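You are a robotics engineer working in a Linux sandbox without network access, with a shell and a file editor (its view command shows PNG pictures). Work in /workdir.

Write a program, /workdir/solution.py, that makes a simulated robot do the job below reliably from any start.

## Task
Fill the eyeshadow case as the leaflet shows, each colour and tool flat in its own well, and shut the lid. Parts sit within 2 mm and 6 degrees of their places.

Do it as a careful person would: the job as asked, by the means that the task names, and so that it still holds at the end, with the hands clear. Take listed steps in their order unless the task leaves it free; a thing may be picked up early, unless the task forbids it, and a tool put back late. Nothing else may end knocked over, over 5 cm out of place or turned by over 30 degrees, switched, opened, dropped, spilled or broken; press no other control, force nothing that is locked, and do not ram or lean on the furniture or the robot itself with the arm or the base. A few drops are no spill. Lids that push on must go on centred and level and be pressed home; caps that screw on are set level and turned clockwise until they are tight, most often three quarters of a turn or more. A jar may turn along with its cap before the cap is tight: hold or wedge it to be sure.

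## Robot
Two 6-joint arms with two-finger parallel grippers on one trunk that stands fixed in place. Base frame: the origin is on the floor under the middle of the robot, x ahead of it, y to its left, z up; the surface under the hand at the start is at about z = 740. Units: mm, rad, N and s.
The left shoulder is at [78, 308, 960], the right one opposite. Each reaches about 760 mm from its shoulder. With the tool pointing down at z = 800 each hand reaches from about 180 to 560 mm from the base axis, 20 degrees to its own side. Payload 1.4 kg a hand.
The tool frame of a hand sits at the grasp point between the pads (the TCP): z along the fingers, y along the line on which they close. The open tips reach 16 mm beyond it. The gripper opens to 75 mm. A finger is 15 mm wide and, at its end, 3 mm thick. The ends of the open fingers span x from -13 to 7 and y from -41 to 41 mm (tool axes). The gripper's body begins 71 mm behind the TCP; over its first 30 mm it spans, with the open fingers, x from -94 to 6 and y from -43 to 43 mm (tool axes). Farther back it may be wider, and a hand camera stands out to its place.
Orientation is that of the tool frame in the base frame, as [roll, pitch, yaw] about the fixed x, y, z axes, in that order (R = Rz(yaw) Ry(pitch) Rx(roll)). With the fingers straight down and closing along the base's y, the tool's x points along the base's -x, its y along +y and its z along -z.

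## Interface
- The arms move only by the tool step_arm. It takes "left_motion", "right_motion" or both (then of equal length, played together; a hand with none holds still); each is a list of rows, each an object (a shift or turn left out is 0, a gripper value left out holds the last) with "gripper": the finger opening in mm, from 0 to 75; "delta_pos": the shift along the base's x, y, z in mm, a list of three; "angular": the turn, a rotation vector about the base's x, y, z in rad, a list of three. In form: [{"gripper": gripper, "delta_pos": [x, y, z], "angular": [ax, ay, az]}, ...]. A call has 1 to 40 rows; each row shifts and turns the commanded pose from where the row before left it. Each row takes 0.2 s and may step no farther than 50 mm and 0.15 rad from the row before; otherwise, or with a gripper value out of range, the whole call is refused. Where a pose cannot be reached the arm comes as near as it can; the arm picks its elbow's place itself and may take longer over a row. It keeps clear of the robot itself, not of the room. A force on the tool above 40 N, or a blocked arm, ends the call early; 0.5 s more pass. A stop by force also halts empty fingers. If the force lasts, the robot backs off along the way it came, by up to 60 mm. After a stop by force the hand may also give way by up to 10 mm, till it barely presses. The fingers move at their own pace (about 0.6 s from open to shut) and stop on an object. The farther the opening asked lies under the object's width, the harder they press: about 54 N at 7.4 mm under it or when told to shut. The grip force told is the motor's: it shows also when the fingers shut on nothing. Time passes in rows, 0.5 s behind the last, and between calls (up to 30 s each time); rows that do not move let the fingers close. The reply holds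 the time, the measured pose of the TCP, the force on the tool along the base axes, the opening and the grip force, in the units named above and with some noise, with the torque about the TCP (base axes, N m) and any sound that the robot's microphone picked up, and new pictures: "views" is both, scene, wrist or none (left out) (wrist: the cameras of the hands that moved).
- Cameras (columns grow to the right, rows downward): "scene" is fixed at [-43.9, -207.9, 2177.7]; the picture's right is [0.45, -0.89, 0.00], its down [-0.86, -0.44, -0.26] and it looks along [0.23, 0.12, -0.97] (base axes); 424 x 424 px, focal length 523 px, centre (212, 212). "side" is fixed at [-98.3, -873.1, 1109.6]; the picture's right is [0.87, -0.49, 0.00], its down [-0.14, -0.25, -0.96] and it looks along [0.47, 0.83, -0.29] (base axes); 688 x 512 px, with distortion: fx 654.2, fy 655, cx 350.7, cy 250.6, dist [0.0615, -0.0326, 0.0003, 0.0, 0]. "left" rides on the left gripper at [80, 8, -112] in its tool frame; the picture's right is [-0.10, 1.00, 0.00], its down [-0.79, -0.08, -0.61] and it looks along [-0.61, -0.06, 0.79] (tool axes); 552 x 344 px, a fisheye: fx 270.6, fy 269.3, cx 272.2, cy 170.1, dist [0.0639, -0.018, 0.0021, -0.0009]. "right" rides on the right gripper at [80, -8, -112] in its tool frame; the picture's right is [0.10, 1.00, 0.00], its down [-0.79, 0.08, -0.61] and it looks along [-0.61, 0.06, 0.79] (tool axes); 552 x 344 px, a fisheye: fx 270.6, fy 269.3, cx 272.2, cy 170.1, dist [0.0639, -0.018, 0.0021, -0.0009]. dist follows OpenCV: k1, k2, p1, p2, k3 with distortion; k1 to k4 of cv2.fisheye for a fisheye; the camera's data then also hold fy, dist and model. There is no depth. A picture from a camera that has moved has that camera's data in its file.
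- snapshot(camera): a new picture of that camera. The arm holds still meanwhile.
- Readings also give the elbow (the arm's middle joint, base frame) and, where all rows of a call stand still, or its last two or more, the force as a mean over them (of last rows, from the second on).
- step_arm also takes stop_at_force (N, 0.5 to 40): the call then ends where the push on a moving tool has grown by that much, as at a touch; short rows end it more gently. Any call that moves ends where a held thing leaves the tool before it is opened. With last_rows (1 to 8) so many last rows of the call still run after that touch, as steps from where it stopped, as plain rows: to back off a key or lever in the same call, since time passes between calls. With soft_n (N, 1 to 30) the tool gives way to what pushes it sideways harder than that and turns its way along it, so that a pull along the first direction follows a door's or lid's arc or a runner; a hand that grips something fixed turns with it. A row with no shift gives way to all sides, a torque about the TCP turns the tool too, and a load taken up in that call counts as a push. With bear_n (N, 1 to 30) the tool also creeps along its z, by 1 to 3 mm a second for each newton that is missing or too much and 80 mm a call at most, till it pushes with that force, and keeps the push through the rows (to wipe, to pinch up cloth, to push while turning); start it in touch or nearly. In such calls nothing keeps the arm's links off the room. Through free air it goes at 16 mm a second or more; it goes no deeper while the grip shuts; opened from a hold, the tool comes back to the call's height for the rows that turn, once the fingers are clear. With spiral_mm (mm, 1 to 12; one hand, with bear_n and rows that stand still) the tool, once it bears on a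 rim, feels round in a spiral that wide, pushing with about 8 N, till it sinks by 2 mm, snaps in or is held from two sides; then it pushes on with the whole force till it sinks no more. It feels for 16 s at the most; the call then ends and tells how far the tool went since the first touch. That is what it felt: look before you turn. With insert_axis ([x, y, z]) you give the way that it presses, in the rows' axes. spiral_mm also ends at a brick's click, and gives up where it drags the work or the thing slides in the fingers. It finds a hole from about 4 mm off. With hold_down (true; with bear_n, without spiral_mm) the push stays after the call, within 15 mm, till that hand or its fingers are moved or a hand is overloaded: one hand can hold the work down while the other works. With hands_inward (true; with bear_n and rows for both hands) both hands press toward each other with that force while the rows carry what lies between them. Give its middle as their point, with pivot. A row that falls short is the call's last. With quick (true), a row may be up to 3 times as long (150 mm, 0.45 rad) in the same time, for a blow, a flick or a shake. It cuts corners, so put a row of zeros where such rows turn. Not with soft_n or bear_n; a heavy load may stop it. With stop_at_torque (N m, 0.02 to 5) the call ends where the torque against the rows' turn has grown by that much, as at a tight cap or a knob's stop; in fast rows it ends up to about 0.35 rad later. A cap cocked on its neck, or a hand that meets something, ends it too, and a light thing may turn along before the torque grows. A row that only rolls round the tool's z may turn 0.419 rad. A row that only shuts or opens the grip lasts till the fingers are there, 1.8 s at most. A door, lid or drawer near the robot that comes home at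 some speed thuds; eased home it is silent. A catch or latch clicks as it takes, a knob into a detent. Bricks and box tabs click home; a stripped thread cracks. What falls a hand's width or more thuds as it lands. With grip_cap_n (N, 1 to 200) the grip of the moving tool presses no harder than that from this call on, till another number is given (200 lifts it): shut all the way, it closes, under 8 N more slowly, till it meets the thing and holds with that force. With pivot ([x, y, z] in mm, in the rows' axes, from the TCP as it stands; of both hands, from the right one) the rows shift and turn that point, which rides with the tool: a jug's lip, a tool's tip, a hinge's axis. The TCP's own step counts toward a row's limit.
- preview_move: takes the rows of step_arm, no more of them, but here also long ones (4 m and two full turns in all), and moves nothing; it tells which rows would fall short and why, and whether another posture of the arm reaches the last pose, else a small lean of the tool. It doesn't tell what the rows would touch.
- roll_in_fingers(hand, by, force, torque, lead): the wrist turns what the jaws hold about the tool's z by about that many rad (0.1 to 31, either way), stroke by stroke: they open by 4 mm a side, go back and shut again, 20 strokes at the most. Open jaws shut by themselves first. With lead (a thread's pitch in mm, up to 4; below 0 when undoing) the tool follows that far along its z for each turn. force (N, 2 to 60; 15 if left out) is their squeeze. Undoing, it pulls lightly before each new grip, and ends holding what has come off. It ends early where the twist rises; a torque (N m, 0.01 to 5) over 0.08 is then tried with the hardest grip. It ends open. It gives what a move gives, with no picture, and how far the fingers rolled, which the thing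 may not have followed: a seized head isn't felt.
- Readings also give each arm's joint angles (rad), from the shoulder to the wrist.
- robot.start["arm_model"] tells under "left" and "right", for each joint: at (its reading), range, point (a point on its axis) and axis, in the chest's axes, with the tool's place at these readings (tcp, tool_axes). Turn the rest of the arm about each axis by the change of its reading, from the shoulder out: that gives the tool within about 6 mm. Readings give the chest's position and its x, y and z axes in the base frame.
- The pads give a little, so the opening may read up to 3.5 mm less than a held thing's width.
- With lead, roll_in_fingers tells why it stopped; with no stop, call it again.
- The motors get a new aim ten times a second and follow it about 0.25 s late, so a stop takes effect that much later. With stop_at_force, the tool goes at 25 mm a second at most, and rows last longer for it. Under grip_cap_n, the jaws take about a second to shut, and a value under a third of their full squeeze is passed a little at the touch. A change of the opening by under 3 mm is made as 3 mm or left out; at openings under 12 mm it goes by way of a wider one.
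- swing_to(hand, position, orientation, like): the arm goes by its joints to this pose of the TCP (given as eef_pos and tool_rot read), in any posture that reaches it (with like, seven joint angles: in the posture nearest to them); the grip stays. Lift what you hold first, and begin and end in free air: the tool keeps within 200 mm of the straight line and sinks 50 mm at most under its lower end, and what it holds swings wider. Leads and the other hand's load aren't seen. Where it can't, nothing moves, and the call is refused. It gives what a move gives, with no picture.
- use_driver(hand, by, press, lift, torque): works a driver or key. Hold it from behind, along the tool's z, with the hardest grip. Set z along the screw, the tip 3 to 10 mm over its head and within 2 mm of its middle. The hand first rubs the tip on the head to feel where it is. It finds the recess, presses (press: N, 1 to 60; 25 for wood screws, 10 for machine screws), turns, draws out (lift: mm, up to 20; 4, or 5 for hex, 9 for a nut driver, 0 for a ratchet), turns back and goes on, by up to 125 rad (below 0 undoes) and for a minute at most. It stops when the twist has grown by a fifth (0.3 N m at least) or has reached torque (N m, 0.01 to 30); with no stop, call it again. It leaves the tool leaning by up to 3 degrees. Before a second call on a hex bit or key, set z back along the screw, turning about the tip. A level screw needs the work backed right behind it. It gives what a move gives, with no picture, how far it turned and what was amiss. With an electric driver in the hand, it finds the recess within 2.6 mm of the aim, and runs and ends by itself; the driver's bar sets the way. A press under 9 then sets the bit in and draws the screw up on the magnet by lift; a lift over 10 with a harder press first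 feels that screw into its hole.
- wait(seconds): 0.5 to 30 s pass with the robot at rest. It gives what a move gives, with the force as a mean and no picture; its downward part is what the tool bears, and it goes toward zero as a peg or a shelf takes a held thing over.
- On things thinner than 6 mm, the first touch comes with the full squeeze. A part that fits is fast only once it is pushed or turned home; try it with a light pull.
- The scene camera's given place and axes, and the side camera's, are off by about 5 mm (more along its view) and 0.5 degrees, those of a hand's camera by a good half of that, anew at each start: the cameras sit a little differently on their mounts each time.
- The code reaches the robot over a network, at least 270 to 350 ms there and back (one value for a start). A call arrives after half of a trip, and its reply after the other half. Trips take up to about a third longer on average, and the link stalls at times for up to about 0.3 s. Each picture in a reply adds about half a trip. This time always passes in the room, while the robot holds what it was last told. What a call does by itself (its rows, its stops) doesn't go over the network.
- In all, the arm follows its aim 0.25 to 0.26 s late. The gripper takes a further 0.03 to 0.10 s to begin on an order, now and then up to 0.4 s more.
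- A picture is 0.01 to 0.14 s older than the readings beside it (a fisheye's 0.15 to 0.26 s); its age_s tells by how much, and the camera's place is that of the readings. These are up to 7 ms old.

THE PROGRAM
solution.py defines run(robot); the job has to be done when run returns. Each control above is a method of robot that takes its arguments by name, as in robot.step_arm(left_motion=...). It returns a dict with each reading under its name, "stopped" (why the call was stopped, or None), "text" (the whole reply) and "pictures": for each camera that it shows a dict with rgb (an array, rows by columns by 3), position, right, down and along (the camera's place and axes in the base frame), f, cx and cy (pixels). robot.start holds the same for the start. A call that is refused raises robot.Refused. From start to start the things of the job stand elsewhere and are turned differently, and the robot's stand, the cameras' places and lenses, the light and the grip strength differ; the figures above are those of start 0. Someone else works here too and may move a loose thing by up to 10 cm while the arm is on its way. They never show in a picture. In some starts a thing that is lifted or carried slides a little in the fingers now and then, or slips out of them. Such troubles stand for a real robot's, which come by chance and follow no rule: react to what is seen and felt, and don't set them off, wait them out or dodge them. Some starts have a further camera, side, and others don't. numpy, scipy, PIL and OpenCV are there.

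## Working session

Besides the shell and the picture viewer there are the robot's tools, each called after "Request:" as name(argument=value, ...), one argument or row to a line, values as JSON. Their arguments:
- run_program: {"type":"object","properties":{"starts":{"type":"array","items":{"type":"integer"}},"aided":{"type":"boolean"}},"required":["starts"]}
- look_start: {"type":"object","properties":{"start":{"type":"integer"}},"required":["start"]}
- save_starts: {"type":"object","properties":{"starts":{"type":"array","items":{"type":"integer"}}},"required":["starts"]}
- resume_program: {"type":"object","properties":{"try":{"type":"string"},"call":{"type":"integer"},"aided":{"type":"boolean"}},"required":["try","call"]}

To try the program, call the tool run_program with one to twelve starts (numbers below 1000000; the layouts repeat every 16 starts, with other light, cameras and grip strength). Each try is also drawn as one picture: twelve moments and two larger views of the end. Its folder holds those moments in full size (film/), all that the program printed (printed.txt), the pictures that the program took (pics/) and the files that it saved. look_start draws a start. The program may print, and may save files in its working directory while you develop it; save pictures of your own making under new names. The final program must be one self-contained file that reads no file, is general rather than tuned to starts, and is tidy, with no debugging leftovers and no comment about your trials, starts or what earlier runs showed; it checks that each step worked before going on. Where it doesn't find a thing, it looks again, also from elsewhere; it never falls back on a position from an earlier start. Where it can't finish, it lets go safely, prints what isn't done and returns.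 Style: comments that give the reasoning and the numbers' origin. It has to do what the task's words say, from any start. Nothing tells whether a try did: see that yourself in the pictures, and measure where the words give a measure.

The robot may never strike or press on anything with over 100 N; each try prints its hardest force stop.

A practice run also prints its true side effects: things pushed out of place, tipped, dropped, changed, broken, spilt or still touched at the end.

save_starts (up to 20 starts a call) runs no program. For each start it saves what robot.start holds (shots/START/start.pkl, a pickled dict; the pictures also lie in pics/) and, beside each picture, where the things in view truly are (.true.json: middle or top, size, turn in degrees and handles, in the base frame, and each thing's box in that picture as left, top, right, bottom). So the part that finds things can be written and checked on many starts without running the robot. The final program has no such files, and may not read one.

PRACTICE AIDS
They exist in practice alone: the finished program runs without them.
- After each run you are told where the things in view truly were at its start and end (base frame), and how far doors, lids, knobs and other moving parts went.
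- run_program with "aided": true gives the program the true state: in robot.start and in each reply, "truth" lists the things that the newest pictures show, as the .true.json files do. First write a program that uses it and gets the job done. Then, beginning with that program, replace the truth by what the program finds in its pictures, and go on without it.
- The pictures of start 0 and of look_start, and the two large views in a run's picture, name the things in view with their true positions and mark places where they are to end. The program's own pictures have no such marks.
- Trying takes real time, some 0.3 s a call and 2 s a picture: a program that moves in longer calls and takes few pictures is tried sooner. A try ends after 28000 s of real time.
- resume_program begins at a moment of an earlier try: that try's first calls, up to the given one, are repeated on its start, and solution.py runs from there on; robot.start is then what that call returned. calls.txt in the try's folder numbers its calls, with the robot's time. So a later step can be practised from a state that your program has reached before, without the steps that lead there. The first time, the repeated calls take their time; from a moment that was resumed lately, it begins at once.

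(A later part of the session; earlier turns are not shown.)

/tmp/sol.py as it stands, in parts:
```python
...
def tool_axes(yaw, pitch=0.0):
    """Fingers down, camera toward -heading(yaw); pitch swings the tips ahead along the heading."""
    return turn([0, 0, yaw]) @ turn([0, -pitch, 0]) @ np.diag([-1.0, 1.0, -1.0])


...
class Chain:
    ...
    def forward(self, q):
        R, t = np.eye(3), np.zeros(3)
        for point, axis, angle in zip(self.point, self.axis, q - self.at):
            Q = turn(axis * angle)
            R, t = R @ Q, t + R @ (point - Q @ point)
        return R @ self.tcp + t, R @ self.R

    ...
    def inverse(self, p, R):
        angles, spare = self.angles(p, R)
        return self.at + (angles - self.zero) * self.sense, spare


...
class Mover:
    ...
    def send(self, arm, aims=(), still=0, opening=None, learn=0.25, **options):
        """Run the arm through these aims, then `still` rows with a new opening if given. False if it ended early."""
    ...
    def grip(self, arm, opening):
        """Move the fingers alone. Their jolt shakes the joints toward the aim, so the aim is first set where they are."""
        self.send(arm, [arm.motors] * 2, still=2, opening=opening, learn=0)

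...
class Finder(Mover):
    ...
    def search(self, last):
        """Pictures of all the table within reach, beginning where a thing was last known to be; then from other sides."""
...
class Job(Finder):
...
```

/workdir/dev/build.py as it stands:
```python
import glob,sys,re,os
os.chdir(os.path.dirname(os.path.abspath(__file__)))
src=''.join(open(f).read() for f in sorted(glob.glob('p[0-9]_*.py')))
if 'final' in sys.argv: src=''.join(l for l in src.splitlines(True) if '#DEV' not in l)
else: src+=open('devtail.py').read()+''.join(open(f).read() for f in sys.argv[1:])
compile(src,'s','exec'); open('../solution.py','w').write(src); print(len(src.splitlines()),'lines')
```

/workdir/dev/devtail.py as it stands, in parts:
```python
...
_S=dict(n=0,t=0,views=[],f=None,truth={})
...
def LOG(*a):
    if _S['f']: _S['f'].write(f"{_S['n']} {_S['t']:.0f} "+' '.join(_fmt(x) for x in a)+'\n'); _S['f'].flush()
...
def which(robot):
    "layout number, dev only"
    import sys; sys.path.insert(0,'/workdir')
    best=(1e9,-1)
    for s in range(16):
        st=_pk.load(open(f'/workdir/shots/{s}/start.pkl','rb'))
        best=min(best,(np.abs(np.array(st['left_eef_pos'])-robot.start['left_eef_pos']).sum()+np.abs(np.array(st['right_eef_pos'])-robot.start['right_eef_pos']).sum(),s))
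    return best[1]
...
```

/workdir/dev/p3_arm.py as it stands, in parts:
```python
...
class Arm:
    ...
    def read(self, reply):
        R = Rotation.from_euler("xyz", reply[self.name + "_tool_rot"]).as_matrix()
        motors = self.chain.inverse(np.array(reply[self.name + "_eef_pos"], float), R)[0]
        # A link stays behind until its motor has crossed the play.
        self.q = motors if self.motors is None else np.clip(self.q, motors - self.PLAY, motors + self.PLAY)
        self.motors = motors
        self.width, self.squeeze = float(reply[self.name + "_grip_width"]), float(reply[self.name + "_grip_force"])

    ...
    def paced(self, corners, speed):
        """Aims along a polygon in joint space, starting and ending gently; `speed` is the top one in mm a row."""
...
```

```bash
cd /workdir && cat > dev/mine.py <<'E'
import re,numpy as np,collections
np.set_printoptions(suppress=True,precision=2,linewidth=200)
def nums(s): return [float(x) for x in re.findall(r'-?\d+\.\d*(?:e-?\d+)?',s)]
for s in (0,6,12):
    L=open(f'/workdir/runs/010_start{s}/log.txt').read().split('\n'); D=collections.defaultdict(list)
    for l in L:
        w=l.split()
        if len(w)<3: continue
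        if w[2]=='found': name=w[3]; flat='True' in l
        if w[2]=='plan': hand='left' if 'left' in l else 'right'
        if w[2]=='take' and flat:
            v=nums(l); D[name,hand].append((v[0],v[1],v[2],v[3],v[4],v[5],v[-1]))
    print('start',s)
    for k,v in D.items():
        v=np.array(v); v=v[np.abs(v[:,2]-1.4)<.3] if (np.abs(v[:,2]-1.4)<.3).any() else v
        print('  ',k,len(v),np.median(v,0))
E
python3 dev/mine.py; sed -n '/2304 take/,/2333/p' runs/010_start12/log.txt | grep settle | head -8
```

```text
start 0
   ('applicator', 'right') 2 [  27.29 -190.34    1.48   -0.58    0.17   -0.49   -0.16]
   ('brush', 'right') 1 [ 178.63 -234.04    5.81   -0.74   -0.86    0.31    0.01]
   ('pencil', 'right') 10 [  16.19 -176.37    0.72    0.55    0.07   -1.3    -0.04]
   ('pearl', 'right') 2 [  20.17 -267.53    1.12   -0.04    0.54   -1.08   -0.1 ]
   ('champagne', 'left') 1 [-46.47 294.24   1.15   0.66   0.44  -3.28  -0.01]
   ('champagne', 'right') 5 [54.67 30.78  9.48 -0.8   1.11  1.07  0.01]
   ('rose', 'right') 1 [ -61.12 -232.03    1.29    0.3     1.15   -1.91   -0.01]
   ('bronze', 'right') 1 [  58.92 -332.69    1.3     0.11    0.14   -2.33   -0.01]
   ('white', 'left') 1 [ 18.69 185.31   1.26  -0.15  -0.05  -0.64  -0.15]
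   ('white', 'right') 1 [ 12.4  105.89   9.44   0.76  -0.45   0.48   0.1 ]
   ('metal', 'right') 2 [ 13.5  105.84   5.43  -2.78  -2.36   1.65   0.17]
   ('yellow', 'left') 2 [100.14 134.12   4.42   1.07  -0.68  -0.66   0.  ]
   ('orange', 'left') 1 [-86.68 248.44   2.76   4.27  -2.47  -5.68  -0.02]
   ('red', 'left') 7 [ 83.5  244.54   1.37   3.41  -2.57  -4.87  -0.02]
   ('pink', 'left') 6 [ 70.1  322.5    1.38   0.24  -0.6   -3.38  -0.01]
   ('pink', 'right') 3 [-73.8  193.96   1.33   1.81   1.32   0.37   0.01]
   ('purple', 'left') 3 [189.62 315.77   1.35   7.17  -4.23  -4.24  -0.01]
   ('purple', 'right') 3 [ -64.15 -210.33    1.37    0.85   -0.4    -3.27   -0.02]
   ('green', 'left') 5 [ 47.35 188.49   1.37   1.34  -1.06  -2.86  -0.01]
   ('teal', 'left') 3 [-36.55 183.27   1.38   1.31  -0.95  -5.3   -0.02]
   ('teal', 'right') 3 [-30.72  64.25   5.15   1.63  -0.71  -1.77   0.  ]
   ('blue', 'left') 4 [-62.52 187.39   1.38   1.46  -0.35  -3.85  -0.01]
   ('blue', 'right') 1 [ -61.03 -274.18    1.37    1.05    0.44   -2.92   -0.01]
   ('grey', 'left') 1 [158.77 264.19  -1.26   5.31   1.15  -4.78  -0.02]
   ('black', 'right') 8 [ -58.92 -276.57    1.38    0.7    -0.11   -2.04    0.  ]
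start 6
   ('applicator', 'right') 9 [   3.31 -210.23    1.33   -0.57    0.05   -0.55   -0.19]
   ('brush', 'right') 2 [  85.08 -212.13    3.41   -1.28    0.52   -0.29    0.  ]
   ('brush', 'left') 1 [ 75.03 306.97   0.26  -1.31   0.19  -1.51   0.07]
   ('pencil', 'right') 1 [  85.48 -236.05    6.69   -0.22    0.68    0.44    0.04]
   ('pencil', 'left') 8 [ 65.05 294.86   1.34  -0.54  -0.38  -0.29  -0.08]
   ('pearl', 'right') 3 [  25.49 -293.95    1.31    0.08    0.14   -1.26   -0.09]
   ('metal', 'right') 1 [  17.01 -291.4     0.96    0.97   -2.95   -1.28   -0.18]
   ('champagne', 'left') 2 [179.07 240.07   1.2   -0.21  -0.25   0.92   0.  ]
   ('rose', 'right') 1 [ -94.55 -196.45    1.09   -0.13    0.99   -1.24    0.  ]
   ('rose', 'left') 1 [168.96 230.75   1.43   1.21  -0.31  -1.33   0.  ]
   ('bronze', 'right') 2 [ -60.41 -269.71    1.2    -0.04    0.23   -0.7    -0.01]
   ('white', 'left') 2 [ 82.9  200.41   1.35  -0.48  -0.1   -0.53  -0.12]
   ('metal', 'left') 4 [ 16.25 106.22   5.15  -2.27   3.59   0.79   0.13]
   ('yellow', 'left') 1 [147.6  301.86   1.38   1.66   1.59  -1.78   0.  ]
   ('orange', 'left') 2 [-44.03 300.59   1.37   2.12   0.1   -3.49  -0.01]
   ('orange', 'right') 1 [ -48.31 -272.51    1.37    0.32    0.18   -2.66   -0.01]
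   ('red', 'left') 1 [-83.68 255.73   1.35   2.     0.24  -2.62  -0.01]
   ('red', 'right') 1 [  40.08 -177.87    1.37    1.04    0.03   -1.29    0.  ]
   ('pink', 'left') 6 [123.09 185.93   1.37   1.56  -0.94  -2.23  -0.01]
   ('pink', 'right') 1 [  70.35 -167.23    1.38    1.12    0.33   -5.59   -0.04]
   ('purple', 'left') 10 [214.24 270.67   1.37   0.56   0.44  -1.08   0.  ]
   ('green', 'left') 10 [164.81 355.4  -10.64  -0.33  -0.01  -0.1    0.  ]
   ('teal', 'left') 1 [-126.79  163.4   -10.64    0.81    1.41   -1.29    0.  ]
   ('blue', 'left') 2 [-23.55 196.65   1.37   1.22  -0.57  -2.2   -0.01]
   ('blue', 'right') 5 [-23.65  18.85   5.18  -0.32   0.75  -0.53   0.  ]
   ('grey', 'left') 4 [-40.38 190.42   1.37   0.8   -1.15  -4.92  -0.03]
   ('grey', 'right') 1 [-25.99 -24.7    8.6   -1.28  -2.19   5.57   0.02]
   ('brown', 'left') 9 [-22.24 247.83   1.35  -0.2    0.16  -1.3    0.  ]
   ('black', 'left') 10 [-91.68 339.     1.38   1.39   0.76  -3.22  -0.01]
start 12
   ('applicator', 'right') 2 [ 33.34 -76.97   6.12  -0.45   0.41   0.72   0.17]
   ('brush', 'right') 1 [ 177.31 -234.97    6.33   -2.32   -0.43    0.26   -0.07]
   ('pencil', 'right') 6 [ -39.59 -231.06    1.17   -0.44    0.2    -0.07   -0.03]
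   ('pearl', 'right') 2 [  30.74 -292.68    1.52   -0.64    0.33    0.      0.01]
   ('pearl', 'left') 1 [54.72 96.04  5.4   0.18 -0.83 -0.8   0.01]
   ('champagne', 'right') 1 [  48.69 -194.48    1.22   -0.46   -0.55    0.44    0.  ]
   ('champagne', 'left') 2 [53.12 31.88  9.29 -0.48  0.72 -0.09  0.  ]
   ('rose', 'right') 1 [ -66.32 -288.2     0.78   -0.14    0.18   -1.     -0.01]
   ('bronze', 'right') 1 [ -71.23 -287.3     1.42   -0.27   -0.04   -0.68    0.  ]
   ('white', 'left') 3 [ 24.4  191.14   1.37  -0.82   0.48  -1.41  -0.33]
   ('yellow', 'left') 1 [135.23 278.02   1.38   3.63   1.62  -4.12  -0.02]
   ('orange', 'left') 1 [ 61.47 247.29   1.38   0.57  -0.97  -3.89  -0.01]
   ('orange', 'right') 4 [  18.23 -187.36    1.37    1.07    0.21   -2.61   -0.01]
   ('red', 'left') 1 [-36.05 311.33   1.37   0.71   0.39  -2.73  -0.01]
   ('red', 'right') 3 [  18.34 -177.08    1.35    0.77   -0.11   -2.06   -0.01]
   ('pink', 'left') 1 [-40.98 255.19   1.37   1.8   -1.23  -3.12  -0.01]
   ('pink', 'right') 6 [  -4.95 -164.67    1.35    0.22    1.4    -2.36   -0.01]
   ('purple', 'left') 1 [144.64 183.88   1.37   3.71   2.2   -2.89  -0.01]
   ('purple', 'right') 8 [-65.4  236.22   1.37   2.1    0.46   0.23   0.  ]
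   ('green', 'left') 3 [ 46.2  179.21   1.36  -0.66   0.39  -2.72  -0.01]
   ('green', 'right') 4 [ -70.25 -191.08    1.34   -0.07   -0.39   -1.5    -0.01]
   ('teal', 'left') 1 [-109.51  260.83    1.38    0.69   -0.8    -2.73   -0.01]
   ('blue', 'left') 5 [ 24.71 210.54   1.38  -1.     0.48  -2.8   -0.01]
   ('grey', 'left') 1 [206.11 255.23   1.37   0.9   -0.16  -3.41  -0.01]
   ('brown', 'left') 10 [-87.16 172.93   1.38  -0.43   0.69  -0.89   0.  ]
   ('black', 'left') 9 [-70.29 190.13   1.36   1.47  -0.37  -2.01   0.  ]
   ('black', 'right') 1 [ -44.26 -101.97    9.26    0.39    0.44   -2.58   -0.01]
915 2308   settle [2.01 5.11 0.44] [-12.94   0.18   3.07   3.55  -0.7  -10.61] [ -7.  31. -12.  -5.  12.  -8.] [ 0.  1. -0. -1.  0.  0.]
916 2310   settle [-0.73  5.1   0.35] [-12.94   2.76  -3.67   0.8   -0.5  -10.61] [ -8.  33. -18.  -6.  14.  -7.] [ 0.  1. -0. -1.  0.  0.]
917 2313   settle [0.64 4.58 0.24] [-12.94   3.1   -3.62   6.17  -3.74 -10.61] [ -9.  35. -19.  -0.   8.  -7.] [ 0.  1. -0. -1.  0.  0.]
918 2316   settle [-1.38  5.39 -0.51] [-12.94  -1.33  -1.24  -2.53   1.55  -9.52] [ -8.  32. -19.  -6.  14.  -4.] [ 0.  1. -0. -1.  0.  0.]
923 2327   settle [-4.96  2.27 -3.04] [-7.58 -3.74 -7.98 -7.92 -9.9  -9.17] [ -6.  27.  13. -13.   4.  -7.] [ 0.  1.  1. -1.  0.  0.]
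925 2332   settle [-2.34  3.76 -2.51] [-12.19   0.4  -11.04   3.84 -13.03 -13.72] [ -8.  36.  10. -16.  -3.  -9.] [ 0.  1.  1. -1.  0.  0.]
935 2357   settle [-2.24  3.63  4.25] [-13.08   0.55  15.77 -31.88 -13.78  -8.94] [ -7.  22.  32. -40.  -4.  -4.] [ 0.  1.  1. -1.  0.  0.]
936 2360   settle [-3.09  4.    4.43] [-12.82   3.9    9.44 -29.41 -11.19  -7.04] [ -6.  25.  34. -38.  -2.  -2.] [ 0.  1.  1. -1.  0.  0.]
```

```bash
cd /workdir && cat > dev/mine2.py <<'E'
import re,numpy as np,collections
np.set_printoptions(suppress=True,precision=2,linewidth=200)
def nums(s): return [float(x) for x in re.findall(r'-?\d+\.\d*(?:e-?\d+)?',s)]
for s in (0,6,12):
    L=open(f'/workdir/runs/010_start{s}/log.txt').read().split('\n'); print('start',s); on=False
    for l in L:
        w=l.split()
        if len(w)<3: continue
        if w[2]=='found': name=w[3]; flat='True' in l
        if w[2]=='plan': hand='left' if 'left' in l else 'right'; kind=re.search(r'\((\S+ \S+)\)',l.split('(',1)[-1]); kind=kind and kind.group(1)
        if w[2]=='take':
            v=nums(l); on=flat and abs(v[2]-1.4)<.3 and v[5]<-3.3; S=[]
        if w[2]=='settle' and on: S.append(nums(l)[2])
        if w[2]=='closed' and on: print(w[0],name,hand,kind,np.round(v[:2]),v[5],'tips over board',np.round(3.5+v[5]+np.array(S),1)); on=False
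E
python3 dev/mine2.py; grep -n -E "STOPPED|TEXT" runs/010_start12/log.txt | cut -c1-220 | head -20; cat shots/0/pics/*left*.true.json | head -c 600
```

```text
start 0
1191 red left 0 21 [ 83. 242.] -4.93 tips over board [5.4 7.5 4.1 6. ]
1204 red left 0 21 [ 84. 245.] -4.87 tips over board [5.8 4.8 3.9 7.1]
1217 red left 0 21 [ 83. 242.] -5.02 tips over board [6.8 4.1 3.3 5.1]
1260 red left 0 21 [ 84. 245.] -4.69 tips over board [7.  6.4 6.4 6.4]
1273 red left 0 21 [ 83. 243.] -4.23 tips over board [7.6 8.1 6.7 8.5]
1286 red left 0 21 [ 84. 245.] -4.7 tips over board [7.1 8.6 8.6 7.5]
1312 red left 0 21 [ 84. 245.] -4.91 tips over board [9.5 9.2 9.2 6. ]
1323 pink left 0 27 [ 69. 322.] -3.61 tips over board [9.5 7.1 4.4 5.8]
1349 pink left 0 27 [ 70. 323.] -3.72 tips over board [5.3 3.2 7.5 6.2]
1375 pink left 0 27 [ 70. 322.] -3.49 tips over board [5.8 4.8 5.  3.7]
1526 purple left 0 38 [190. 316.] -4.24 tips over board [2.2 2.3 0.5 1.8]
1539 purple left 0 38 [189. 311.] -4.15 tips over board [ 1.   0.3 -0.3  2.2]
1551 purple left 0 38 [190. 317.] -4.81 tips over board [ 2.2 -1.3]
1613 purple right 0 0 [ -63. -211.] -3.86 tips over board [-1.2 -1.4 -1.2]
2023 teal left 0 0 [-35. 181.] -5.3 tips over board [2.6 0.6 1.3 2.1]
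2036 teal left 0 0 [-37. 184.] -5.39 tips over board [2.2 1.9 3.4 0.4]
2049 teal left 0 0 [-37. 183.] -4.89 tips over board [3.  3.  2.7 4.4]
2059 blue left 0 0 [-103.  324.] -3.53 tips over board [ 1.1  2.3 -0.1]
2123 blue left 0 0 [-62. 187.] -3.98 tips over board [3.8 3.4 4.3 3.9]
2136 blue left 0 0 [-63. 187.] -3.87 tips over board [4.8 5.3 4.5 4.9]
2149 blue left 0 0 [-62. 187.] -3.83 tips over board [4.5 4.2 3.8 6.5]
start 6
1945 orange left 0 0 [-49. 310.] -3.52 tips over board [-1.5 -0.5]
1964 orange left 0 0 [-39. 291.] -3.45 tips over board [-0.9]
2351 pink left 0 14 [216. 338.] -3.5 tips over board [ 2.4 -0.1  0. ]
2446 pink right 0 -20 [  70. -167.] -5.59 tips over board [0.9 1.  0.7 0.6]
3345 grey left 0 0 [188. 177.] -3.93 tips over board [0.1]
3409 grey left 0 0 [-62. 192.] -5.56 tips over board [-0.2  0.9  1.6  1. ]
3449 grey left 0 0 [-37. 189.] -5.2 tips over board [2.5 1.9 2.5 0.6]
3466 grey left 0 0 [-44. 194.] -4.63 tips over board [2.7 2.1 1.9 2. ]
3718 black left 0 14 [-92. 338.] -3.32 tips over board [6.2 4.5 3.3 3.2]
3748 black left 0 14 [-92. 339.] -3.62 tips over board [3.2 3.2 3.1 3.4]
3808 black left 0 14 [-92. 340.] -3.33 tips over board [6.7 6.9 7.4 7.4]
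start 12
826 yellow left 0 0 [135. 278.] -4.12 tips over board [ 1.1 -1.9 -0.6]
844 orange left 0 0 [ 61. 247.] -3.89 tips over board [2.6 0.7 1.1 1.2]
1469 pink right 0 0 [  -9. -155.] -4.13 tips over board [8.1 8.4 8.  7.8]
1495 pink right 0 0 [  -9. -154.] -3.59 tips over board [3.8 5.2 4.4 4. ]
1760 green left 0 0 [ 46. 179.] -3.47 tips over board [5.6 2.8 3.1 2.8]
2168 blue left 0 -10 [ 65. 293.] -3.32 tips over board [-1.  -1.  -0.5 -1.8]
2435 grey left 0 21 [206. 255.] -3.41 tips over board [5.1 0.7 1.7 1.1]
2806 black left 0 21 [-26. 171.] -3.48 tips over board [-2.1 -2.5 -2.4 -2.5]
293:418 1036 TEXT (right hand out of reach, approached as far as the arm can: row 17 (row 17: the arm would meet the robot's body; short by 13.0 mm and 0.035 rad))
294:418 1036 STOPPED None
297:420 1039 TEXT (right hand out of reach, approached as far as the arm can: row 3 (row 3: the arm would meet the robot's body; short by 7.0 mm and 0.035 rad))
298:420 1039 STOPPED None
300:422 1042 TEXT (right hand out of reach, approached as far as the arm can: row 2 (row 2: the arm would meet the robot's body; short by 2.0 mm and 0.07 rad))
301:422 1042 STOPPED None
303:424 1044 TEXT (right hand out of reach, approached as far as the arm can: row 2 (row 2: the arm would meet the robot's body; short by 3.0 mm and 0.052 rad))
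304:424 1044 STOPPED None
306:426 1047 TEXT (right hand out of reach, approached as far as the arm can: row 2 (row 2: the arm would meet the robot's body; short by 3.0 mm and 0.052 rad))
307:426 1047 STOPPED None
309:428 1050 TEXT (right hand out of reach, approached as far as the arm can: row 2 (row 2: the arm would meet the robot's body; short by 3.0 mm and 0.052 rad))
310:428 1050 STOPPED None
1343:1574 4017 TEXT (right hand out of reach, approached as far as the arm can: row 2 (row 2: the arm can't take that pose from this posture; short by 10.0 mm and 0.017 rad))
1344:1574 4017 STOPPED None
1345:1575 4019 TEXT (left hand out of reach, approached as far as the arm can: row 9 (row 9: the arm would meet the other arm; short by 8.0 mm and 0.017 rad))
1346:1575 4019 STOPPED None
1348:1577 4023 TEXT (left hand out of reach, approached as far as the arm can: row 1 (row 1: the arm would meet the other arm; short by 5.0 mm and 0.0 rad))
1349:1577 4023 STOPPED None
1351:1579 4026 TEXT (left hand out of reach, approached as far as the arm can: row 1 (row 1: the arm would meet the other arm; short by 4.0 mm and 0.017 rad))
1352:1579 4026 STOPPED None
{"time_s": 0.0, "things": [{"name": "white eyeshadow pan", "centre": [409.0, 74.0, 756.0], "size": [27.0, 27.0, 9.0], "yaw": -85.0, "tilt": 0, "foot_top_z": [752.0, 761.0], "box": [65, 148, 80, 164]}, {"name": "yellow eyeshadow pan", "centre": [584.0, 82.0, 756.0], "size": [27.0, 27.0, 9.0], "yaw": 83.0, "tilt": 0, "foot_top_z": [752.0, 761.0], "box": [107, 217, 121, 229]}, {"name": "orange eyeshadow pan", "centre": [306.0, 136.0, 756.0], "size": [27.0, 27.0, 9.0], "yaw": -116.0, "tilt": 0, "foot_top_z": [752.0, 761.0], "box": [66, 87, 85, 108]}, {"name": "red eyeshadow pan", "centre": [473.0,
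```

```bash
cd /workdir && cat > dev/mine3.py <<'E'
import re,sys,numpy as np,collections
np.set_printoptions(suppress=True,precision=0,linewidth=200)
for s in (0,6,12):
    L=open(f'/workdir/runs/010_start{s}/log.txt').read().split('\n'); D={'left':[],'right':[]}
    for l in L:
        w=l.split()
        if len(w)<3: continue
        if w[2]=='plan': hand='left' if 'left' in l else 'right'
        if w[2]=='settle':
            a=[np.array(x.split(),float) for x in re.findall(r'\[([^\]]*)\]',l)]
            D[hand].append(np.r_[int(w[0]),a[2],a[0]])
    for h,v in D.items():
        v=np.array(v); print('start',s,h,len(v))
        for k in range(0,min(len(v),260),26): print('  ',v[k,0],np.median(v[k:k+26,1:7],0),np.round(np.median(np.abs(v[k:k+26,7:]),0),1).tolist())
E
python3 dev/mine3.py; grep -n -E "STOPPED" runs/010_start0/log.txt | cut -d' ' -f1 | tr '\n' ' ' | cut -c1-600; echo; grep -n -E "STOPPED" runs/010_start6/log.txt | cut -d' ' -f1 | tr '\n' ' '| cut -c1-600
```

```text
start 0 left 239
   586.0 [  7.  12.   6. -15.   9.   6.] [1.0, 0.7, 1.7]
   985.0 [  2.  -6.  52. -55.  -4.  12.] [3.1, 1.6, 0.8]
   1189.0 [ -2.  12.  24. -54.   0.   2.] [5.0, 1.4, 7.5]
   1282.0 [ -9.  19.  28. -64.  -3.  -4.] [5.4, 4.2, 7.6]
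   1360.0 [ -6.  13.  20. -56.   2.   2.] [3.8, 2.6, 3.0]
   1537.0 [ 4. 16.  2.  5.  8.  4.] [1.7, 1.1, 1.9]
   1776.0 [  6.  10.  20. -10.   6.   6.] [1.8, 1.3, 1.6]
   1864.0 [  6.   4.  15. -16.  11.   4.] [6.7, 0.5, 3.4]
   2048.0 [  6.   8.  22. -24.  10.   6.] [9.3, 0.7, 4.0]
   2400.0 [ 11.  51. -26.   7.  12.  19.] [4.8, 1.4, 1.1]
start 0 right 424
   59.0 [  6.  20.  -1. -19.   7.   6.] [1.6, 0.8, 0.4]
   134.0 [  2.  16.  23. -33.  10.   3.] [0.8, 0.6, 1.6]
   210.0 [ -2.  13.  30. -40.   9.  -1.] [1.6, 1.4, 1.1]
   306.0 [ -6.  15.  18. -43.   9.  -4.] [6.4, 3.4, 4.6]
   395.0 [ -4.  15.  20. -46.  11.  -2.] [5.2, 2.4, 5.1]
   479.0 [ -7.  17.  27. -57.  12.  -6.] [5.1, 3.1, 6.4]
   566.0 [ -1.  -1.  52. -59.  -4.   8.] [1.4, 0.6, 2.7]
   830.0 [ -2.  12.  37. -52.  -6.   8.] [1.9, 1.4, 1.8]
   959.0 [  3.   4.  50. -58.  -4.  10.] [4.1, 1.4, 5.3]
   1419.0 [  2.  11.  50. -54.  -2.   8.] [1.6, 1.6, 3.2]
start 6 left 414
   395.0 [  5.  13.   0. -14.  10.   7.] [0.8, 0.5, 0.5]
   560.0 [  5.  12.  10. -16.  20.  15.] [1.9, 0.7, 1.2]
   1147.0 [  6.  13.  18. -34.  21.  18.] [1.7, 0.6, 2.3]
   1662.0 [  4.  16.   7. -12.  10.   5.] [0.6, 0.5, 1.9]
   1768.0 [  6.  16.  13. -11.  10.   6.] [0.5, 0.7, 2.7]
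   1927.0 [  3.   9.  25. -15.  10.   6.] [1.7, 1.4, 1.1]
   2157.0 [ -2.  10.  34. -30.   0.  -2.] [0.9, 2.9, 1.2]
   2538.0 [ -1.  12.  41. -38.   5.  -4.] [0.8, 2.0, 1.8]
   2642.0 [ -2.  17.  43. -50.   6.  -4.] [1.7, 1.5, 4.0]
   2723.0 [ -5.  23.  26. -51.   4.  -8.] [5.9, 1.9, 7.4]
start 6 right 503
   57.0 [  3.  16.   4. -26.   9.   6.] [0.8, 0.3, 0.3]
   124.0 [ -1.  12.  14. -24.   9.   5.] [0.9, 0.4, 0.7]
   186.0 [ -1.   8.  14. -20.   8.   6.] [1.2, 0.4, 0.6]
   268.0 [  0.   8. -22.   5.  15.  10.] [2.7, 0.8, 0.5]
   365.0 [ -2.   6. -12.  -4.  10.   4.] [2.5, 1.1, 2.1]
   634.0 [ 0.  9.  9. -3. 14.  4.] [1.2, 1.1, 1.6]
   699.0 [-1.  3. -6.  1. 11.  4.] [1.5, 1.2, 1.2]
   788.0 [  0.  13.  14. -20.  13.   6.] [2.2, 1.4, 2.8]
   1324.0 [  2.  16.  34. -26.  -0.  -4.] [1.7, 0.6, 1.3]
   1401.0 [  1.   8.  47. -32.  -1.  -2.] [5.2, 0.6, 1.5]
start 12 left 441
   342.0 [  5.  14.   6. -10.  11.   8.] [0.7, 0.7, 0.8]
   772.0 [  5.  12.   9. -14.  15.   8.] [0.9, 0.8, 1.5]
   1243.0 [-14. -10.  34. -54.  15.   8.] [5.5, 9.8, 3.0]
   1768.0 [-13. -10.  58. -68.  34.  10.] [3.7, 11.7, 1.7]
   1828.0 [-19. -23.  73. -81.  22.   6.] [3.4, 11.1, 1.4]
   2145.0 [ 6. 27. -5.  4. 15. 15.] [2.8, 0.5, 1.0]
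   2228.0 [  4.  22.  22. -18.  16.  15.] [1.2, 0.7, 0.8]
   2297.0 [  6.   5.  46. -48.  21.  17.] [3.4, 0.6, 2.3]
   2359.0 [  2.  10.  49. -48.  18.  10.] [5.0, 1.6, 3.0]
   2422.0 [  2.  20.  51. -51.  20.  12.] [4.0, 1.0, 4.5]
start 12 right 390
   57.0 [  4.  10.  12. -18.   7.   2.] [0.7, 0.6, 1.0]
   164.0 [  3.  10.  -2. -12.   8.   4.] [1.6, 0.4, 0.7]
   285.0 [  3.  29.   2. -18.   9.   5.] [1.4, 1.4, 1.1]
   558.0 [ -5.  32.  12. -14.  11.  -4.] [0.9, 1.8, 2.5]
   897.0 [ -6.  30.  12. -14.   6.  -4.] [2.3, 3.9, 2.4]
   977.0 [-8. 34.  1. -8.  6. -7.] [1.2, 5.2, 2.0]
   1074.0 [-9. 34.  2. -8.  9. -9.] [1.0, 5.7, 0.8]
   1155.0 [ -8.  28.  16. -15.  16.  -6.] [1.1, 5.2, 1.0]
   1234.0 [-14.  37.   4. -12.  13. -14.] [0.8, 7.7, 0.4]
   1335.0 [-22.  49. -12.  -8.  11. -22.] [3.5, 10.5, 1.1]
568:697 631:784 638:798 1238:1480 1240:1481 1243:1483 1798:2156 2001:2444 2003:2445 2005:2446 2007:2447 2016:2459 2018:2460 2020:2461 2022:2462 2031:2474 2033:2475 2035:2476 2037:2477 2046:2489 2048:2490 2050:2491 2052:2492 2061:2504 2063:2505 2065:2506 2067:2507 2076:2519 2078:2520 2080:2521 2082:2522 2091:2534 2093:2535 2095:2536 2097:2537 2106:2549 2108:2550 2110:2551 2112:2552 2121:2564 2123:2565 2125:2566 2127:2567 2136:2579 2138:2580 2140:2581 2142:2582 

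712:826 720:839 724:842 729:851 738:867 741:870 758:909 763:917 768:922 773:928 777:932 858:1061 861:1063 1346:1665 1522:1899 1802:2204 1837:2245 2040:2462 2315:2818 2318:2820 2327:2828 2335:2838 2346:2850 2361:2866 2377:2884 2392:2902 2399:2908 2405:2917 2410:2923 2415:2925 2418:2927 2420:2928 2422:2929 2424:2930 2429:2938 2444:2954 2461:2974 2464:2976 2479:2992 2843:3333 2866:3364 2978:3510 2987:3527 3271:3850 
```

```bash
cd /workdir
cat > dev/e_drift.py <<'E'
def experiment(robot):
    j=Job(robot); arm=j.arms[1]; mode=which(robot)
    R=tool_axes(0.2); P=np.array([380.,-200,880])
    Q=lambda d,y=0.2: arm.chain.inverse(P+d,tool_axes(y))[0]
    def ref(tag):
        out=[]
        for k in range(2):
            j.send(arm,arm.paced([Q(np.array([-25,-25,30.]))],20),still=1); j.send(arm,arm.paced([Q(np.zeros(3))],8),still=1)
            out.append(arm.chain.forward(arm.motors)[0]-P)
        LOG('ref',mode,tag,out[0],out[1]); print(mode,tag,out[0],out[1])
    ref('start')
    for rep in range(2):
        if mode==0:
            for k in range(50): j.send(arm,still=1)
        if mode==1:
            for k in range(25):
                j.send(arm,[Q(np.array([3.,3,-3])),Q(np.array([6.,6,-6]))],still=1); j.send(arm,[Q(np.array([.3,.3,-.3])*i) for i in (3,2,1,0)],still=1)
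        if mode==2:
            for k in range(8):
                for d,y in (([60,150,0],1.2),([-100,0,0],-.5),([0,-100,40],0.2)): j.send(arm,arm.paced([Q(np.array(d,float),y)],42),still=1)
        if mode==3:
            for k in range(15):
                j.grip(arm,20+20*(k%2)); j.send(arm,[Q(np.zeros(3))]*2,still=1)
        if mode==4:
            for k in range(20):
                j.send(arm,[Q(np.array([.04,.04,-.04])*i) for i in range(1,20)]+[Q(np.zeros(3))],still=1)
        if mode==5:
            for k in range(3):
                t=_S['t']; p,Rr=arm.chain.forward(Q(np.array([-60,30,30.])))
                r=robot.swing_to(hand='right',position=p.tolist(),orientation=Rotation.from_matrix(Rr).as_euler('xyz').tolist()); arm.read(r); arm.aim=Q(np.array([-60,30,30.]))
                print('swing',_S['t']-t,arm.chain.forward(arm.motors)[0]-p); ref('swung')
        ref('after')
E
python3 dev/build.py e_drift.py
```

```text
1716 lines
```

Request:
run_program(
  starts=[0,1,2,3,4,5],
  aided=true,
)

```text
start 0: the program ran to its end; ended at 136 s after 112 calls; force stops 0; side effects: none; picture: runs/011_start0/film.png
truly, at the start (base frame, mm): white eyeshadow pan middle [409.0, 74.0, 756.0], turned -85.0 degrees; yellow eyeshadow pan middle [584.0, 82.0, 756.0], turned 83.0 degrees; orange eyeshadow pan middle [306.0, 136.0, 756.0], turned -116.0 degrees; red eyeshadow pan middle [473.0, 132.0, 756.0], turned -11.0 degrees; pink eyeshadow pan middle [459.0, 210.0, 756.0], turned -121.0 degrees; purple eyeshadow pan middle [583.0, 199.0, 756.0], turned 98.0 degrees; green eyeshadow pan middle [473.0, 74.0, 756.0], turned 26.0 degrees; teal eyeshadow pan middle [361.0, 93.0, 756.0], turned 172.0 degrees; blue eyeshadow pan middle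 [288.0, 212.0, 756.0], turned 119.0 degrees; grey eyeshadow pan middle [548.0, 154.0, 756.0], turned 86.0 degrees; brown eyeshadow pan middle [271.0, 28.0, 751.0], turned 13.0 degrees; black eyeshadow pan middle [409.0, 170.0, 756.0], turned -106.0 degrees; deep pearl pan middle [290.0, -457.0, 754.0], turned 44.0 degrees; deep champagne pan middle [358.0, -453.0, 755.0], turned 158.0 degrees; deep rose pan middle [351.0, -350.0, 756.0], turned 84.0 degrees; deep bronze pan middle [447.0, -443.0, 756.0], turned -169.0 degrees
truly, at the end (base frame, mm): white eyeshadow pan middle [409.0, 74.0, 756.0], turned -85.0 degrees; yellow eyeshadow pan middle [584.0, 82.0, 756.0], turned 83.0 degrees; orange eyeshadow pan middle [306.0, 136.0, 756.0], turned -116.0 degrees; red eyeshadow pan middle [473.0, 132.0, 756.0], turned -11.0 degrees; pink eyeshadow pan middle [459.0, 210.0, 756.0], turned -121.0 degrees; purple eyeshadow pan middle [583.0, 199.0, 756.0], turned 98.0 degrees; green eyeshadow pan middle [473.0, 74.0, 756.0], turned 26.0 degrees; teal eyeshadow pan middle [361.0, 93.0, 756.0], turned 172.0 degrees; blue eyeshadow pan middle [288.0, 212.0, 756.0], turned 119.0 degrees; grey eyeshadow pan middle [548.0, 154.0, 756.0], turned 86.0 degrees; brown eyeshadow pan middle [271.0, 28.0, 751.0], turned 13.0 degrees; black eyeshadow pan middle [409.0, 170.0, 756.0], turned -106.0 degrees; deep pearl pan middle [290.0, -457.0, 754.0], turned 44.0 degrees; deep champagne pan middle [358.0, -453.0, 755.0], turned 158.0 degrees; deep rose pan middle [351.0, -350.0, 756.0], turned 84.0 degrees; deep bronze pan middle [447.0, -443.0, 756.0], turned -169.0 degrees
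0 start [-4.5 -4.5  3.9] [-4.5 -3.3  3. ]
0 after [-3.9 -4.5  3. ] [-3.8 -4.2  3.7]
0 after [-4.2 -5.2  3.8] [-4.6 -4.2  3. ]

start 1: the program ran to its end; ended at 203 s after 112 calls; force stops 0; side effects: none; picture: runs/011_start1/film.png
truly, at the start (base frame, mm): white eyeshadow pan middle [409.0, 74.0, 756.0], turned -85.0 degrees; yellow eyeshadow pan middle [537.0, 190.0, 756.0], turned 63.0 degrees; orange eyeshadow pan middle [412.0, 239.0, 751.0], turned -77.0 degrees; red eyeshadow pan middle [473.0, 132.0, 756.0], turned -11.0 degrees; pink eyeshadow pan middle [585.0, 236.0, 752.0], turned -179.0 degrees; purple eyeshadow pan middle [700.0, 130.0, 745.0], turned 60.0 degrees; green eyeshadow pan middle [473.0, 74.0, 756.0], turned 26.0 degrees; teal eyeshadow pan middle [293.0, 79.0, 756.0], turned 80.0 degrees; blue eyeshadow pan middle [338.0, 240.0, 751.0], turned 105.0 degrees; grey eyeshadow pan middle [589.0, 52.0, 756.0], turned -122.0 degrees; brown eyeshadow pan middle [363.0, 194.0, 756.0], turned -105.0 degrees; black eyeshadow pan middle [290.0, 128.0, 756.0], turned 22.0 degrees; deep pearl pan middle [424.0, -288.0, 756.0], turned -67.0 degrees; deep champagne pan middle [415.0, -457.0, 752.0], turned -177.0 degrees; deep rose pan middle [421.0, -364.0, 756.0], turned -177.0 degrees; deep bronze pan middle [269.0, -287.0, 754.0], turned 91.0 degrees
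truly, at the end (base frame, mm): white eyeshadow pan middle [409.0, 74.0, 756.0], turned -85.0 degrees; yellow eyeshadow pan middle [537.0, 190.0, 756.0], turned 63.0 degrees; orange eyeshadow pan middle [412.0, 239.0, 751.0], turned -77.0 degrees; red eyeshadow pan middle [473.0, 132.0, 756.0], turned -11.0 degrees; pink eyeshadow pan middle [585.0, 236.0, 752.0], turned -179.0 degrees; purple eyeshadow pan middle [700.0, 130.0, 745.0], turned 60.0 degrees; green eyeshadow pan middle [473.0, 74.0, 756.0], turned 26.0 degrees; teal eyeshadow pan middle [293.0, 79.0, 756.0], turned 80.0 degrees; blue eyeshadow pan middle [338.0, 240.0, 751.0], turned 105.0 degrees; grey eyeshadow pan middle [589.0, 52.0, 756.0], turned -122.0 degrees; brown eyeshadow pan middle [363.0, 194.0, 756.0], turned -105.0 degrees; black eyeshadow pan middle [290.0, 128.0, 756.0], turned 22.0 degrees; deep pearl pan middle [424.0, -288.0, 756.0], turned -67.0 degrees; deep champagne pan middle [415.0, -457.0, 752.0], turned -177.0 degrees; deep rose pan middle [421.0, -364.0, 756.0], turned -177.0 degrees; deep bronze pan middle [269.0, -287.0, 754.0], turned 91.0 degrees
1 start [-4.96 -2.71  1.51] [-4.56 -2.21  2.61]
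1 after [-3.56 -3.51  1.91] [-4.16 -2.81  2.31]
1 after [-3.56 -3.61  2.51] [-3.86 -3.51  2.51]

start 2: the program ran to its end; ended at 199 s after 60 calls; force stops 0; side effects: none; picture: runs/011_start2/film.png
truly, at the start (base frame, mm): white eyeshadow pan middle [603.0, 341.0, 750.0], turned 63.0 degrees; yellow eyeshadow pan middle [759.0, 239.0, 745.0], turned 172.0 degrees; orange eyeshadow pan middle [505.0, 337.0, 752.0], turned -97.0 degrees; red eyeshadow pan middle [348.0, 259.0, 756.0], turned -107.0 degrees; pink eyeshadow pan middle [520.0, 173.0, 756.0], turned 110.0 degrees; purple eyeshadow pan middle [641.0, 157.0, 756.0], turned -179.0 degrees; green eyeshadow pan middle [324.0, 166.0, 752.0], turned 165.0 degrees; teal eyeshadow pan middle [513.0, 239.0, 756.0], turned 62.0 degrees; blue eyeshadow pan middle [439.0, 329.0, 756.0], turned -113.0 degrees; grey eyeshadow pan middle [628.0, 209.0, 756.0], turned 43.0 degrees; brown eyeshadow pan middle [406.0, 270.0, 756.0], turned -134.0 degrees; black eyeshadow pan middle [459.0, 232.0, 756.0], turned -122.0 degrees; deep pearl pan middle [482.0, -278.0, 756.0], turned 173.0 degrees; deep champagne pan middle [490.0, -331.0, 756.0], turned -11.0 degrees; deep rose pan middle [407.0, -279.0, 756.0], turned 72.0 degrees; deep bronze pan middle [321.0, -23.0, 753.0], turned -180.0 degrees
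truly, at the end (base frame, mm): white eyeshadow pan middle [603.0, 341.0, 750.0], turned 63.0 degrees; yellow eyeshadow pan middle [759.0, 239.0, 745.0], turned 172.0 degrees; orange eyeshadow pan middle [505.0, 337.0, 752.0], turned -97.0 degrees; red eyeshadow pan middle [348.0, 259.0, 756.0], turned -107.0 degrees; pink eyeshadow pan middle [520.0, 173.0, 756.0], turned 110.0 degrees; purple eyeshadow pan middle [641.0, 157.0, 756.0], turned -179.0 degrees; green eyeshadow pan middle [324.0, 166.0, 752.0], turned 165.0 degrees; teal eyeshadow pan middle [513.0, 239.0, 756.0], turned 62.0 degrees; blue eyeshadow pan middle [439.0, 329.0, 756.0], turned -113.0 degrees; grey eyeshadow pan middle [628.0, 209.0, 756.0], turned 43.0 degrees; brown eyeshadow pan middle [406.0, 270.0, 756.0], turned -134.0 degrees; black eyeshadow pan middle [459.0, 232.0, 756.0], turned -122.0 degrees; deep pearl pan middle [482.0, -278.0, 756.0], turned 173.0 degrees; deep champagne pan middle [490.0, -331.0, 756.0], turned -11.0 degrees; deep rose pan middle [407.0, -279.0, 756.0], turned 72.0 degrees; deep bronze pan middle [321.0, -23.0, 753.0], turned -180.0 degrees
2 start [-2.75 -4.36  2.69] [-2.65 -4.26  2.49]
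2 after [-2.45 -3.96  3.59] [-1.75 -3.96  3.49]
2 after [-0.15 -5.56  4.59] [-0.75 -5.86  4.49]

start 3: the program ran to its end; ended at 132 s after 72 calls; force stops 0; side effects: none; picture: runs/011_start3/film.png
truly, at the start (base frame, mm): white eyeshadow pan middle [225.0, 60.0, 753.0], turned 155.0 degrees; yellow eyeshadow pan middle [622.0, 207.0, 745.0], turned -6.0 degrees; orange eyeshadow pan middle [239.0, 178.0, 756.0], turned -39.0 degrees; red eyeshadow pan middle [444.0, 171.0, 756.0], turned -94.0 degrees; pink eyeshadow pan middle [338.0, 183.0, 756.0], turned 20.0 degrees; purple eyeshadow pan middle [484.0, 247.0, 756.0], turned -126.0 degrees; green eyeshadow pan middle [429.0, 236.0, 756.0], turned 46.0 degrees; teal eyeshadow pan middle [421.0, 104.0, 756.0], turned -91.0 degrees; blue eyeshadow pan middle [378.0, 290.0, 753.0], turned 4.0 degrees; grey eyeshadow pan middle [557.0, 249.0, 756.0], turned 128.0 degrees; brown eyeshadow pan middle [303.0, 261.0, 756.0], turned -176.0 degrees; black eyeshadow pan middle [225.0, 288.0, 751.0], turned 6.0 degrees; deep pearl pan middle [255.0, -371.0, 756.0], turned -165.0 degrees; deep champagne pan middle [349.0, -395.0, 756.0], turned 80.0 degrees; deep rose pan middle [238.0, -243.0, 756.0], turned -131.0 degrees; deep bronze pan middle [220.0, -98.0, 753.0], turned -129.0 degrees
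truly, at the end (base frame, mm): white eyeshadow pan middle [225.0, 60.0, 753.0], turned 155.0 degrees; yellow eyeshadow pan middle [622.0, 207.0, 745.0], turned -6.0 degrees; orange eyeshadow pan middle [239.0, 178.0, 756.0], turned -39.0 degrees; red eyeshadow pan middle [444.0, 171.0, 756.0], turned -94.0 degrees; pink eyeshadow pan middle [338.0, 183.0, 756.0], turned 20.0 degrees; purple eyeshadow pan middle [484.0, 247.0, 756.0], turned -126.0 degrees; green eyeshadow pan middle [429.0, 236.0, 756.0], turned 46.0 degrees; teal eyeshadow pan middle [421.0, 104.0, 756.0], turned -91.0 degrees; blue eyeshadow pan middle [378.0, 290.0, 753.0], turned 4.0 degrees; grey eyeshadow pan middle [557.0, 249.0, 756.0], turned 128.0 degrees; brown eyeshadow pan middle [303.0, 261.0, 756.0], turned -176.0 degrees; black eyeshadow pan middle [225.0, 288.0, 751.0], turned 6.0 degrees; deep pearl pan middle [255.0, -371.0, 756.0], turned -165.0 degrees; deep champagne pan middle [349.0, -395.0, 756.0], turned 80.0 degrees; deep rose pan middle [238.0, -243.0, 756.0], turned -131.0 degrees; deep bronze pan middle [220.0, -98.0, 753.0], turned -129.0 degrees
3 start [-4.4  -2.61  2.7 ] [-5.1  -2.41  2.6 ]
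3 after [-3.8  -4.11  3.2 ] [-4.6  -3.71  3.1 ]
3 after [-4.2  -4.21  2.6 ] [-4.8  -5.01  2.9 ]

start 4: the program ran to its end; ended at 237 s after 52 calls; force stops 0; side effects: none; picture: runs/011_start4/film.png
truly, at the start (base frame, mm): white eyeshadow pan middle [240.0, 226.0, 756.0], turned -120.0 degrees; yellow eyeshadow pan middle [543.0, 291.0, 756.0], turned -30.0 degrees; orange eyeshadow pan middle [309.0, 252.0, 756.0], turned -35.0 degrees; red eyeshadow pan middle [373.0, 315.0, 756.0], turned -110.0 degrees; pink eyeshadow pan middle [225.0, 152.0, 753.0], turned -86.0 degrees; purple eyeshadow pan middle [463.0, 238.0, 756.0], turned -54.0 degrees; green eyeshadow pan middle [225.0, 308.0, 753.0], turned 50.0 degrees; teal eyeshadow pan middle [325.0, 328.0, 756.0], turned 115.0 degrees; blue eyeshadow pan middle [372.0, 268.0, 756.0], turned -117.0 degrees; grey eyeshadow pan middle [598.0, 264.0, 745.0], turned -164.0 degrees; brown eyeshadow pan middle [352.0, 167.0, 756.0], turned 14.0 degrees; black eyeshadow pan middle [367.0, 215.0, 756.0], turned 46.0 degrees; deep pearl pan middle [236.0, -343.0, 756.0], turned 69.0 degrees; deep champagne pan middle [287.0, -334.0, 756.0], turned -96.0 degrees; deep rose pan middle [403.0, -358.0, 753.0], turned 12.0 degrees; deep bronze pan middle [385.0, -207.0, 756.0], turned -96.0 degrees
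truly, at the end (base frame, mm): white eyeshadow pan middle [240.0, 226.0, 756.0], turned -120.0 degrees; yellow eyeshadow pan middle [543.0, 291.0, 756.0], turned -30.0 degrees; orange eyeshadow pan middle [309.0, 252.0, 756.0], turned -35.0 degrees; red eyeshadow pan middle [373.0, 315.0, 756.0], turned -110.0 degrees; pink eyeshadow pan middle [225.0, 152.0, 753.0], turned -86.0 degrees; purple eyeshadow pan middle [463.0, 238.0, 756.0], turned -54.0 degrees; green eyeshadow pan middle [225.0, 308.0, 753.0], turned 50.0 degrees; teal eyeshadow pan middle [325.0, 328.0, 756.0], turned 115.0 degrees; blue eyeshadow pan middle [372.0, 268.0, 756.0], turned -117.0 degrees; grey eyeshadow pan middle [598.0, 264.0, 745.0], turned -164.0 degrees; brown eyeshadow pan middle [352.0, 167.0, 756.0], turned 14.0 degrees; black eyeshadow pan middle [367.0, 215.0, 756.0], turned 46.0 degrees; deep pearl pan middle [236.0, -343.0, 756.0], turned 69.0 degrees; deep champagne pan middle [287.0, -334.0, 756.0], turned -96.0 degrees; deep rose pan middle [403.0, -358.0, 753.0], turned 12.0 degrees; deep bronze pan middle [385.0, -207.0, 756.0], turned -96.0 degrees
4 start [-4.68 -1.99  2.1 ] [-4.78 -2.19  2.3 ]
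4 after [-19.88 -18.59  17.3 ] [-19.38 -17.99  18.6 ]
4 after [-35.48 -34.89  33.5 ] [-36.38 -34.89  34.2 ]

start 5: the program ran to its end; ended at 103 s after 42 calls; force stops 0; side effects: none; picture: runs/011_start5/film.png
truly, at the start (base frame, mm): white eyeshadow pan middle [571.0, 154.0, 756.0], turned -174.0 degrees; yellow eyeshadow pan middle [655.0, 252.0, 756.0], turned 148.0 degrees; orange eyeshadow pan middle [601.0, 286.0, 752.0], turned -72.0 degrees; red eyeshadow pan middle [531.0, 206.0, 756.0], turned 126.0 degrees; pink eyeshadow pan middle [524.0, 257.0, 756.0], turned -170.0 degrees; purple eyeshadow pan middle [639.0, 165.0, 756.0], turned 141.0 degrees; green eyeshadow pan middle [558.0, 107.0, 756.0], turned 72.0 degrees; teal eyeshadow pan middle [425.0, 244.0, 756.0], turned 3.0 degrees; blue eyeshadow pan middle [370.0, 151.0, 751.0], turned -4.0 degrees; grey eyeshadow pan middle [601.0, 229.0, 756.0], turned -30.0 degrees; brown eyeshadow pan middle [458.0, 196.0, 756.0], turned 146.0 degrees; black eyeshadow pan middle [375.0, 241.0, 753.0], turned -95.0 degrees; deep pearl pan middle [406.0, -356.0, 756.0], turned -61.0 degrees; deep champagne pan middle [524.0, -378.0, 756.0], turned -123.0 degrees; deep rose pan middle [411.0, -298.0, 756.0], turned 0.0 degrees; deep bronze pan middle [372.0, -99.0, 753.0], turned -62.0 degrees
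truly, at the end (base frame, mm): white eyeshadow pan middle [571.0, 154.0, 756.0], turned -174.0 degrees; yellow eyeshadow pan middle [655.0, 252.0, 756.0], turned 148.0 degrees; orange eyeshadow pan middle [601.0, 286.0, 752.0], turned -72.0 degrees; red eyeshadow pan middle [531.0, 206.0, 756.0], turned 126.0 degrees; pink eyeshadow pan middle [524.0, 257.0, 756.0], turned -170.0 degrees; purple eyeshadow pan middle [639.0, 165.0, 756.0], turned 141.0 degrees; green eyeshadow pan middle [558.0, 107.0, 756.0], turned 72.0 degrees; teal eyeshadow pan middle [425.0, 244.0, 756.0], turned 3.0 degrees; blue eyeshadow pan middle [370.0, 151.0, 751.0], turned -4.0 degrees; grey eyeshadow pan middle [601.0, 229.0, 756.0], turned -30.0 degrees; brown eyeshadow pan middle [458.0, 196.0, 756.0], turned 146.0 degrees; black eyeshadow pan middle [375.0, 241.0, 753.0], turned -95.0 degrees; deep pearl pan middle [406.0, -356.0, 756.0], turned -61.0 degrees; deep champagne pan middle [524.0, -378.0, 756.0], turned -123.0 degrees; deep rose pan middle [411.0, -298.0, 756.0], turned 0.0 degrees; deep bronze pan middle [372.0, -99.0, 753.0], turned -62.0 degrees
5 start [-5.2 -3.1  3.3] [-4.  -3.2  2.2]
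swing 1.1999999999999993 [ 4.   2.4 -1.8]
5 swung [-5.  -2.6  3.1] [-5.2 -3.   2.8]
swing 1.1999999999999993 [ 4.3  2.8 -2. ]
5 swung [-5.2 -3.5  2.5] [-5.5 -3.7  2.3]
swing 1.2000000000000028 [ 4.5  2.3 -1.8]
5 swung [-3.9 -2.   2.5] [-3.3 -1.1  3. ]
5 after [-4.1 -2.7  3.7] [-3.6 -2.1  3.7]
swing 1.1999999999999957 [ 4.9  2.5 -1.4]
5 swung [-5.  -2.8  1.5] [-5.4 -4.1  3. ]
swing 1.2999999999999972 [ 3.9  1.8 -2.5]
5 swung [-3.8 -2.   2.8] [-4.3 -2.8  2. ]
swing 1.2000000000000028 [ 4.1  2.1 -2.2]
5 swung [-5.1 -3.4  2.8] [-3.7 -2.4  3.9]
5 after [-4.  -3.   3.6] [-5.6 -2.8  3.8]
```

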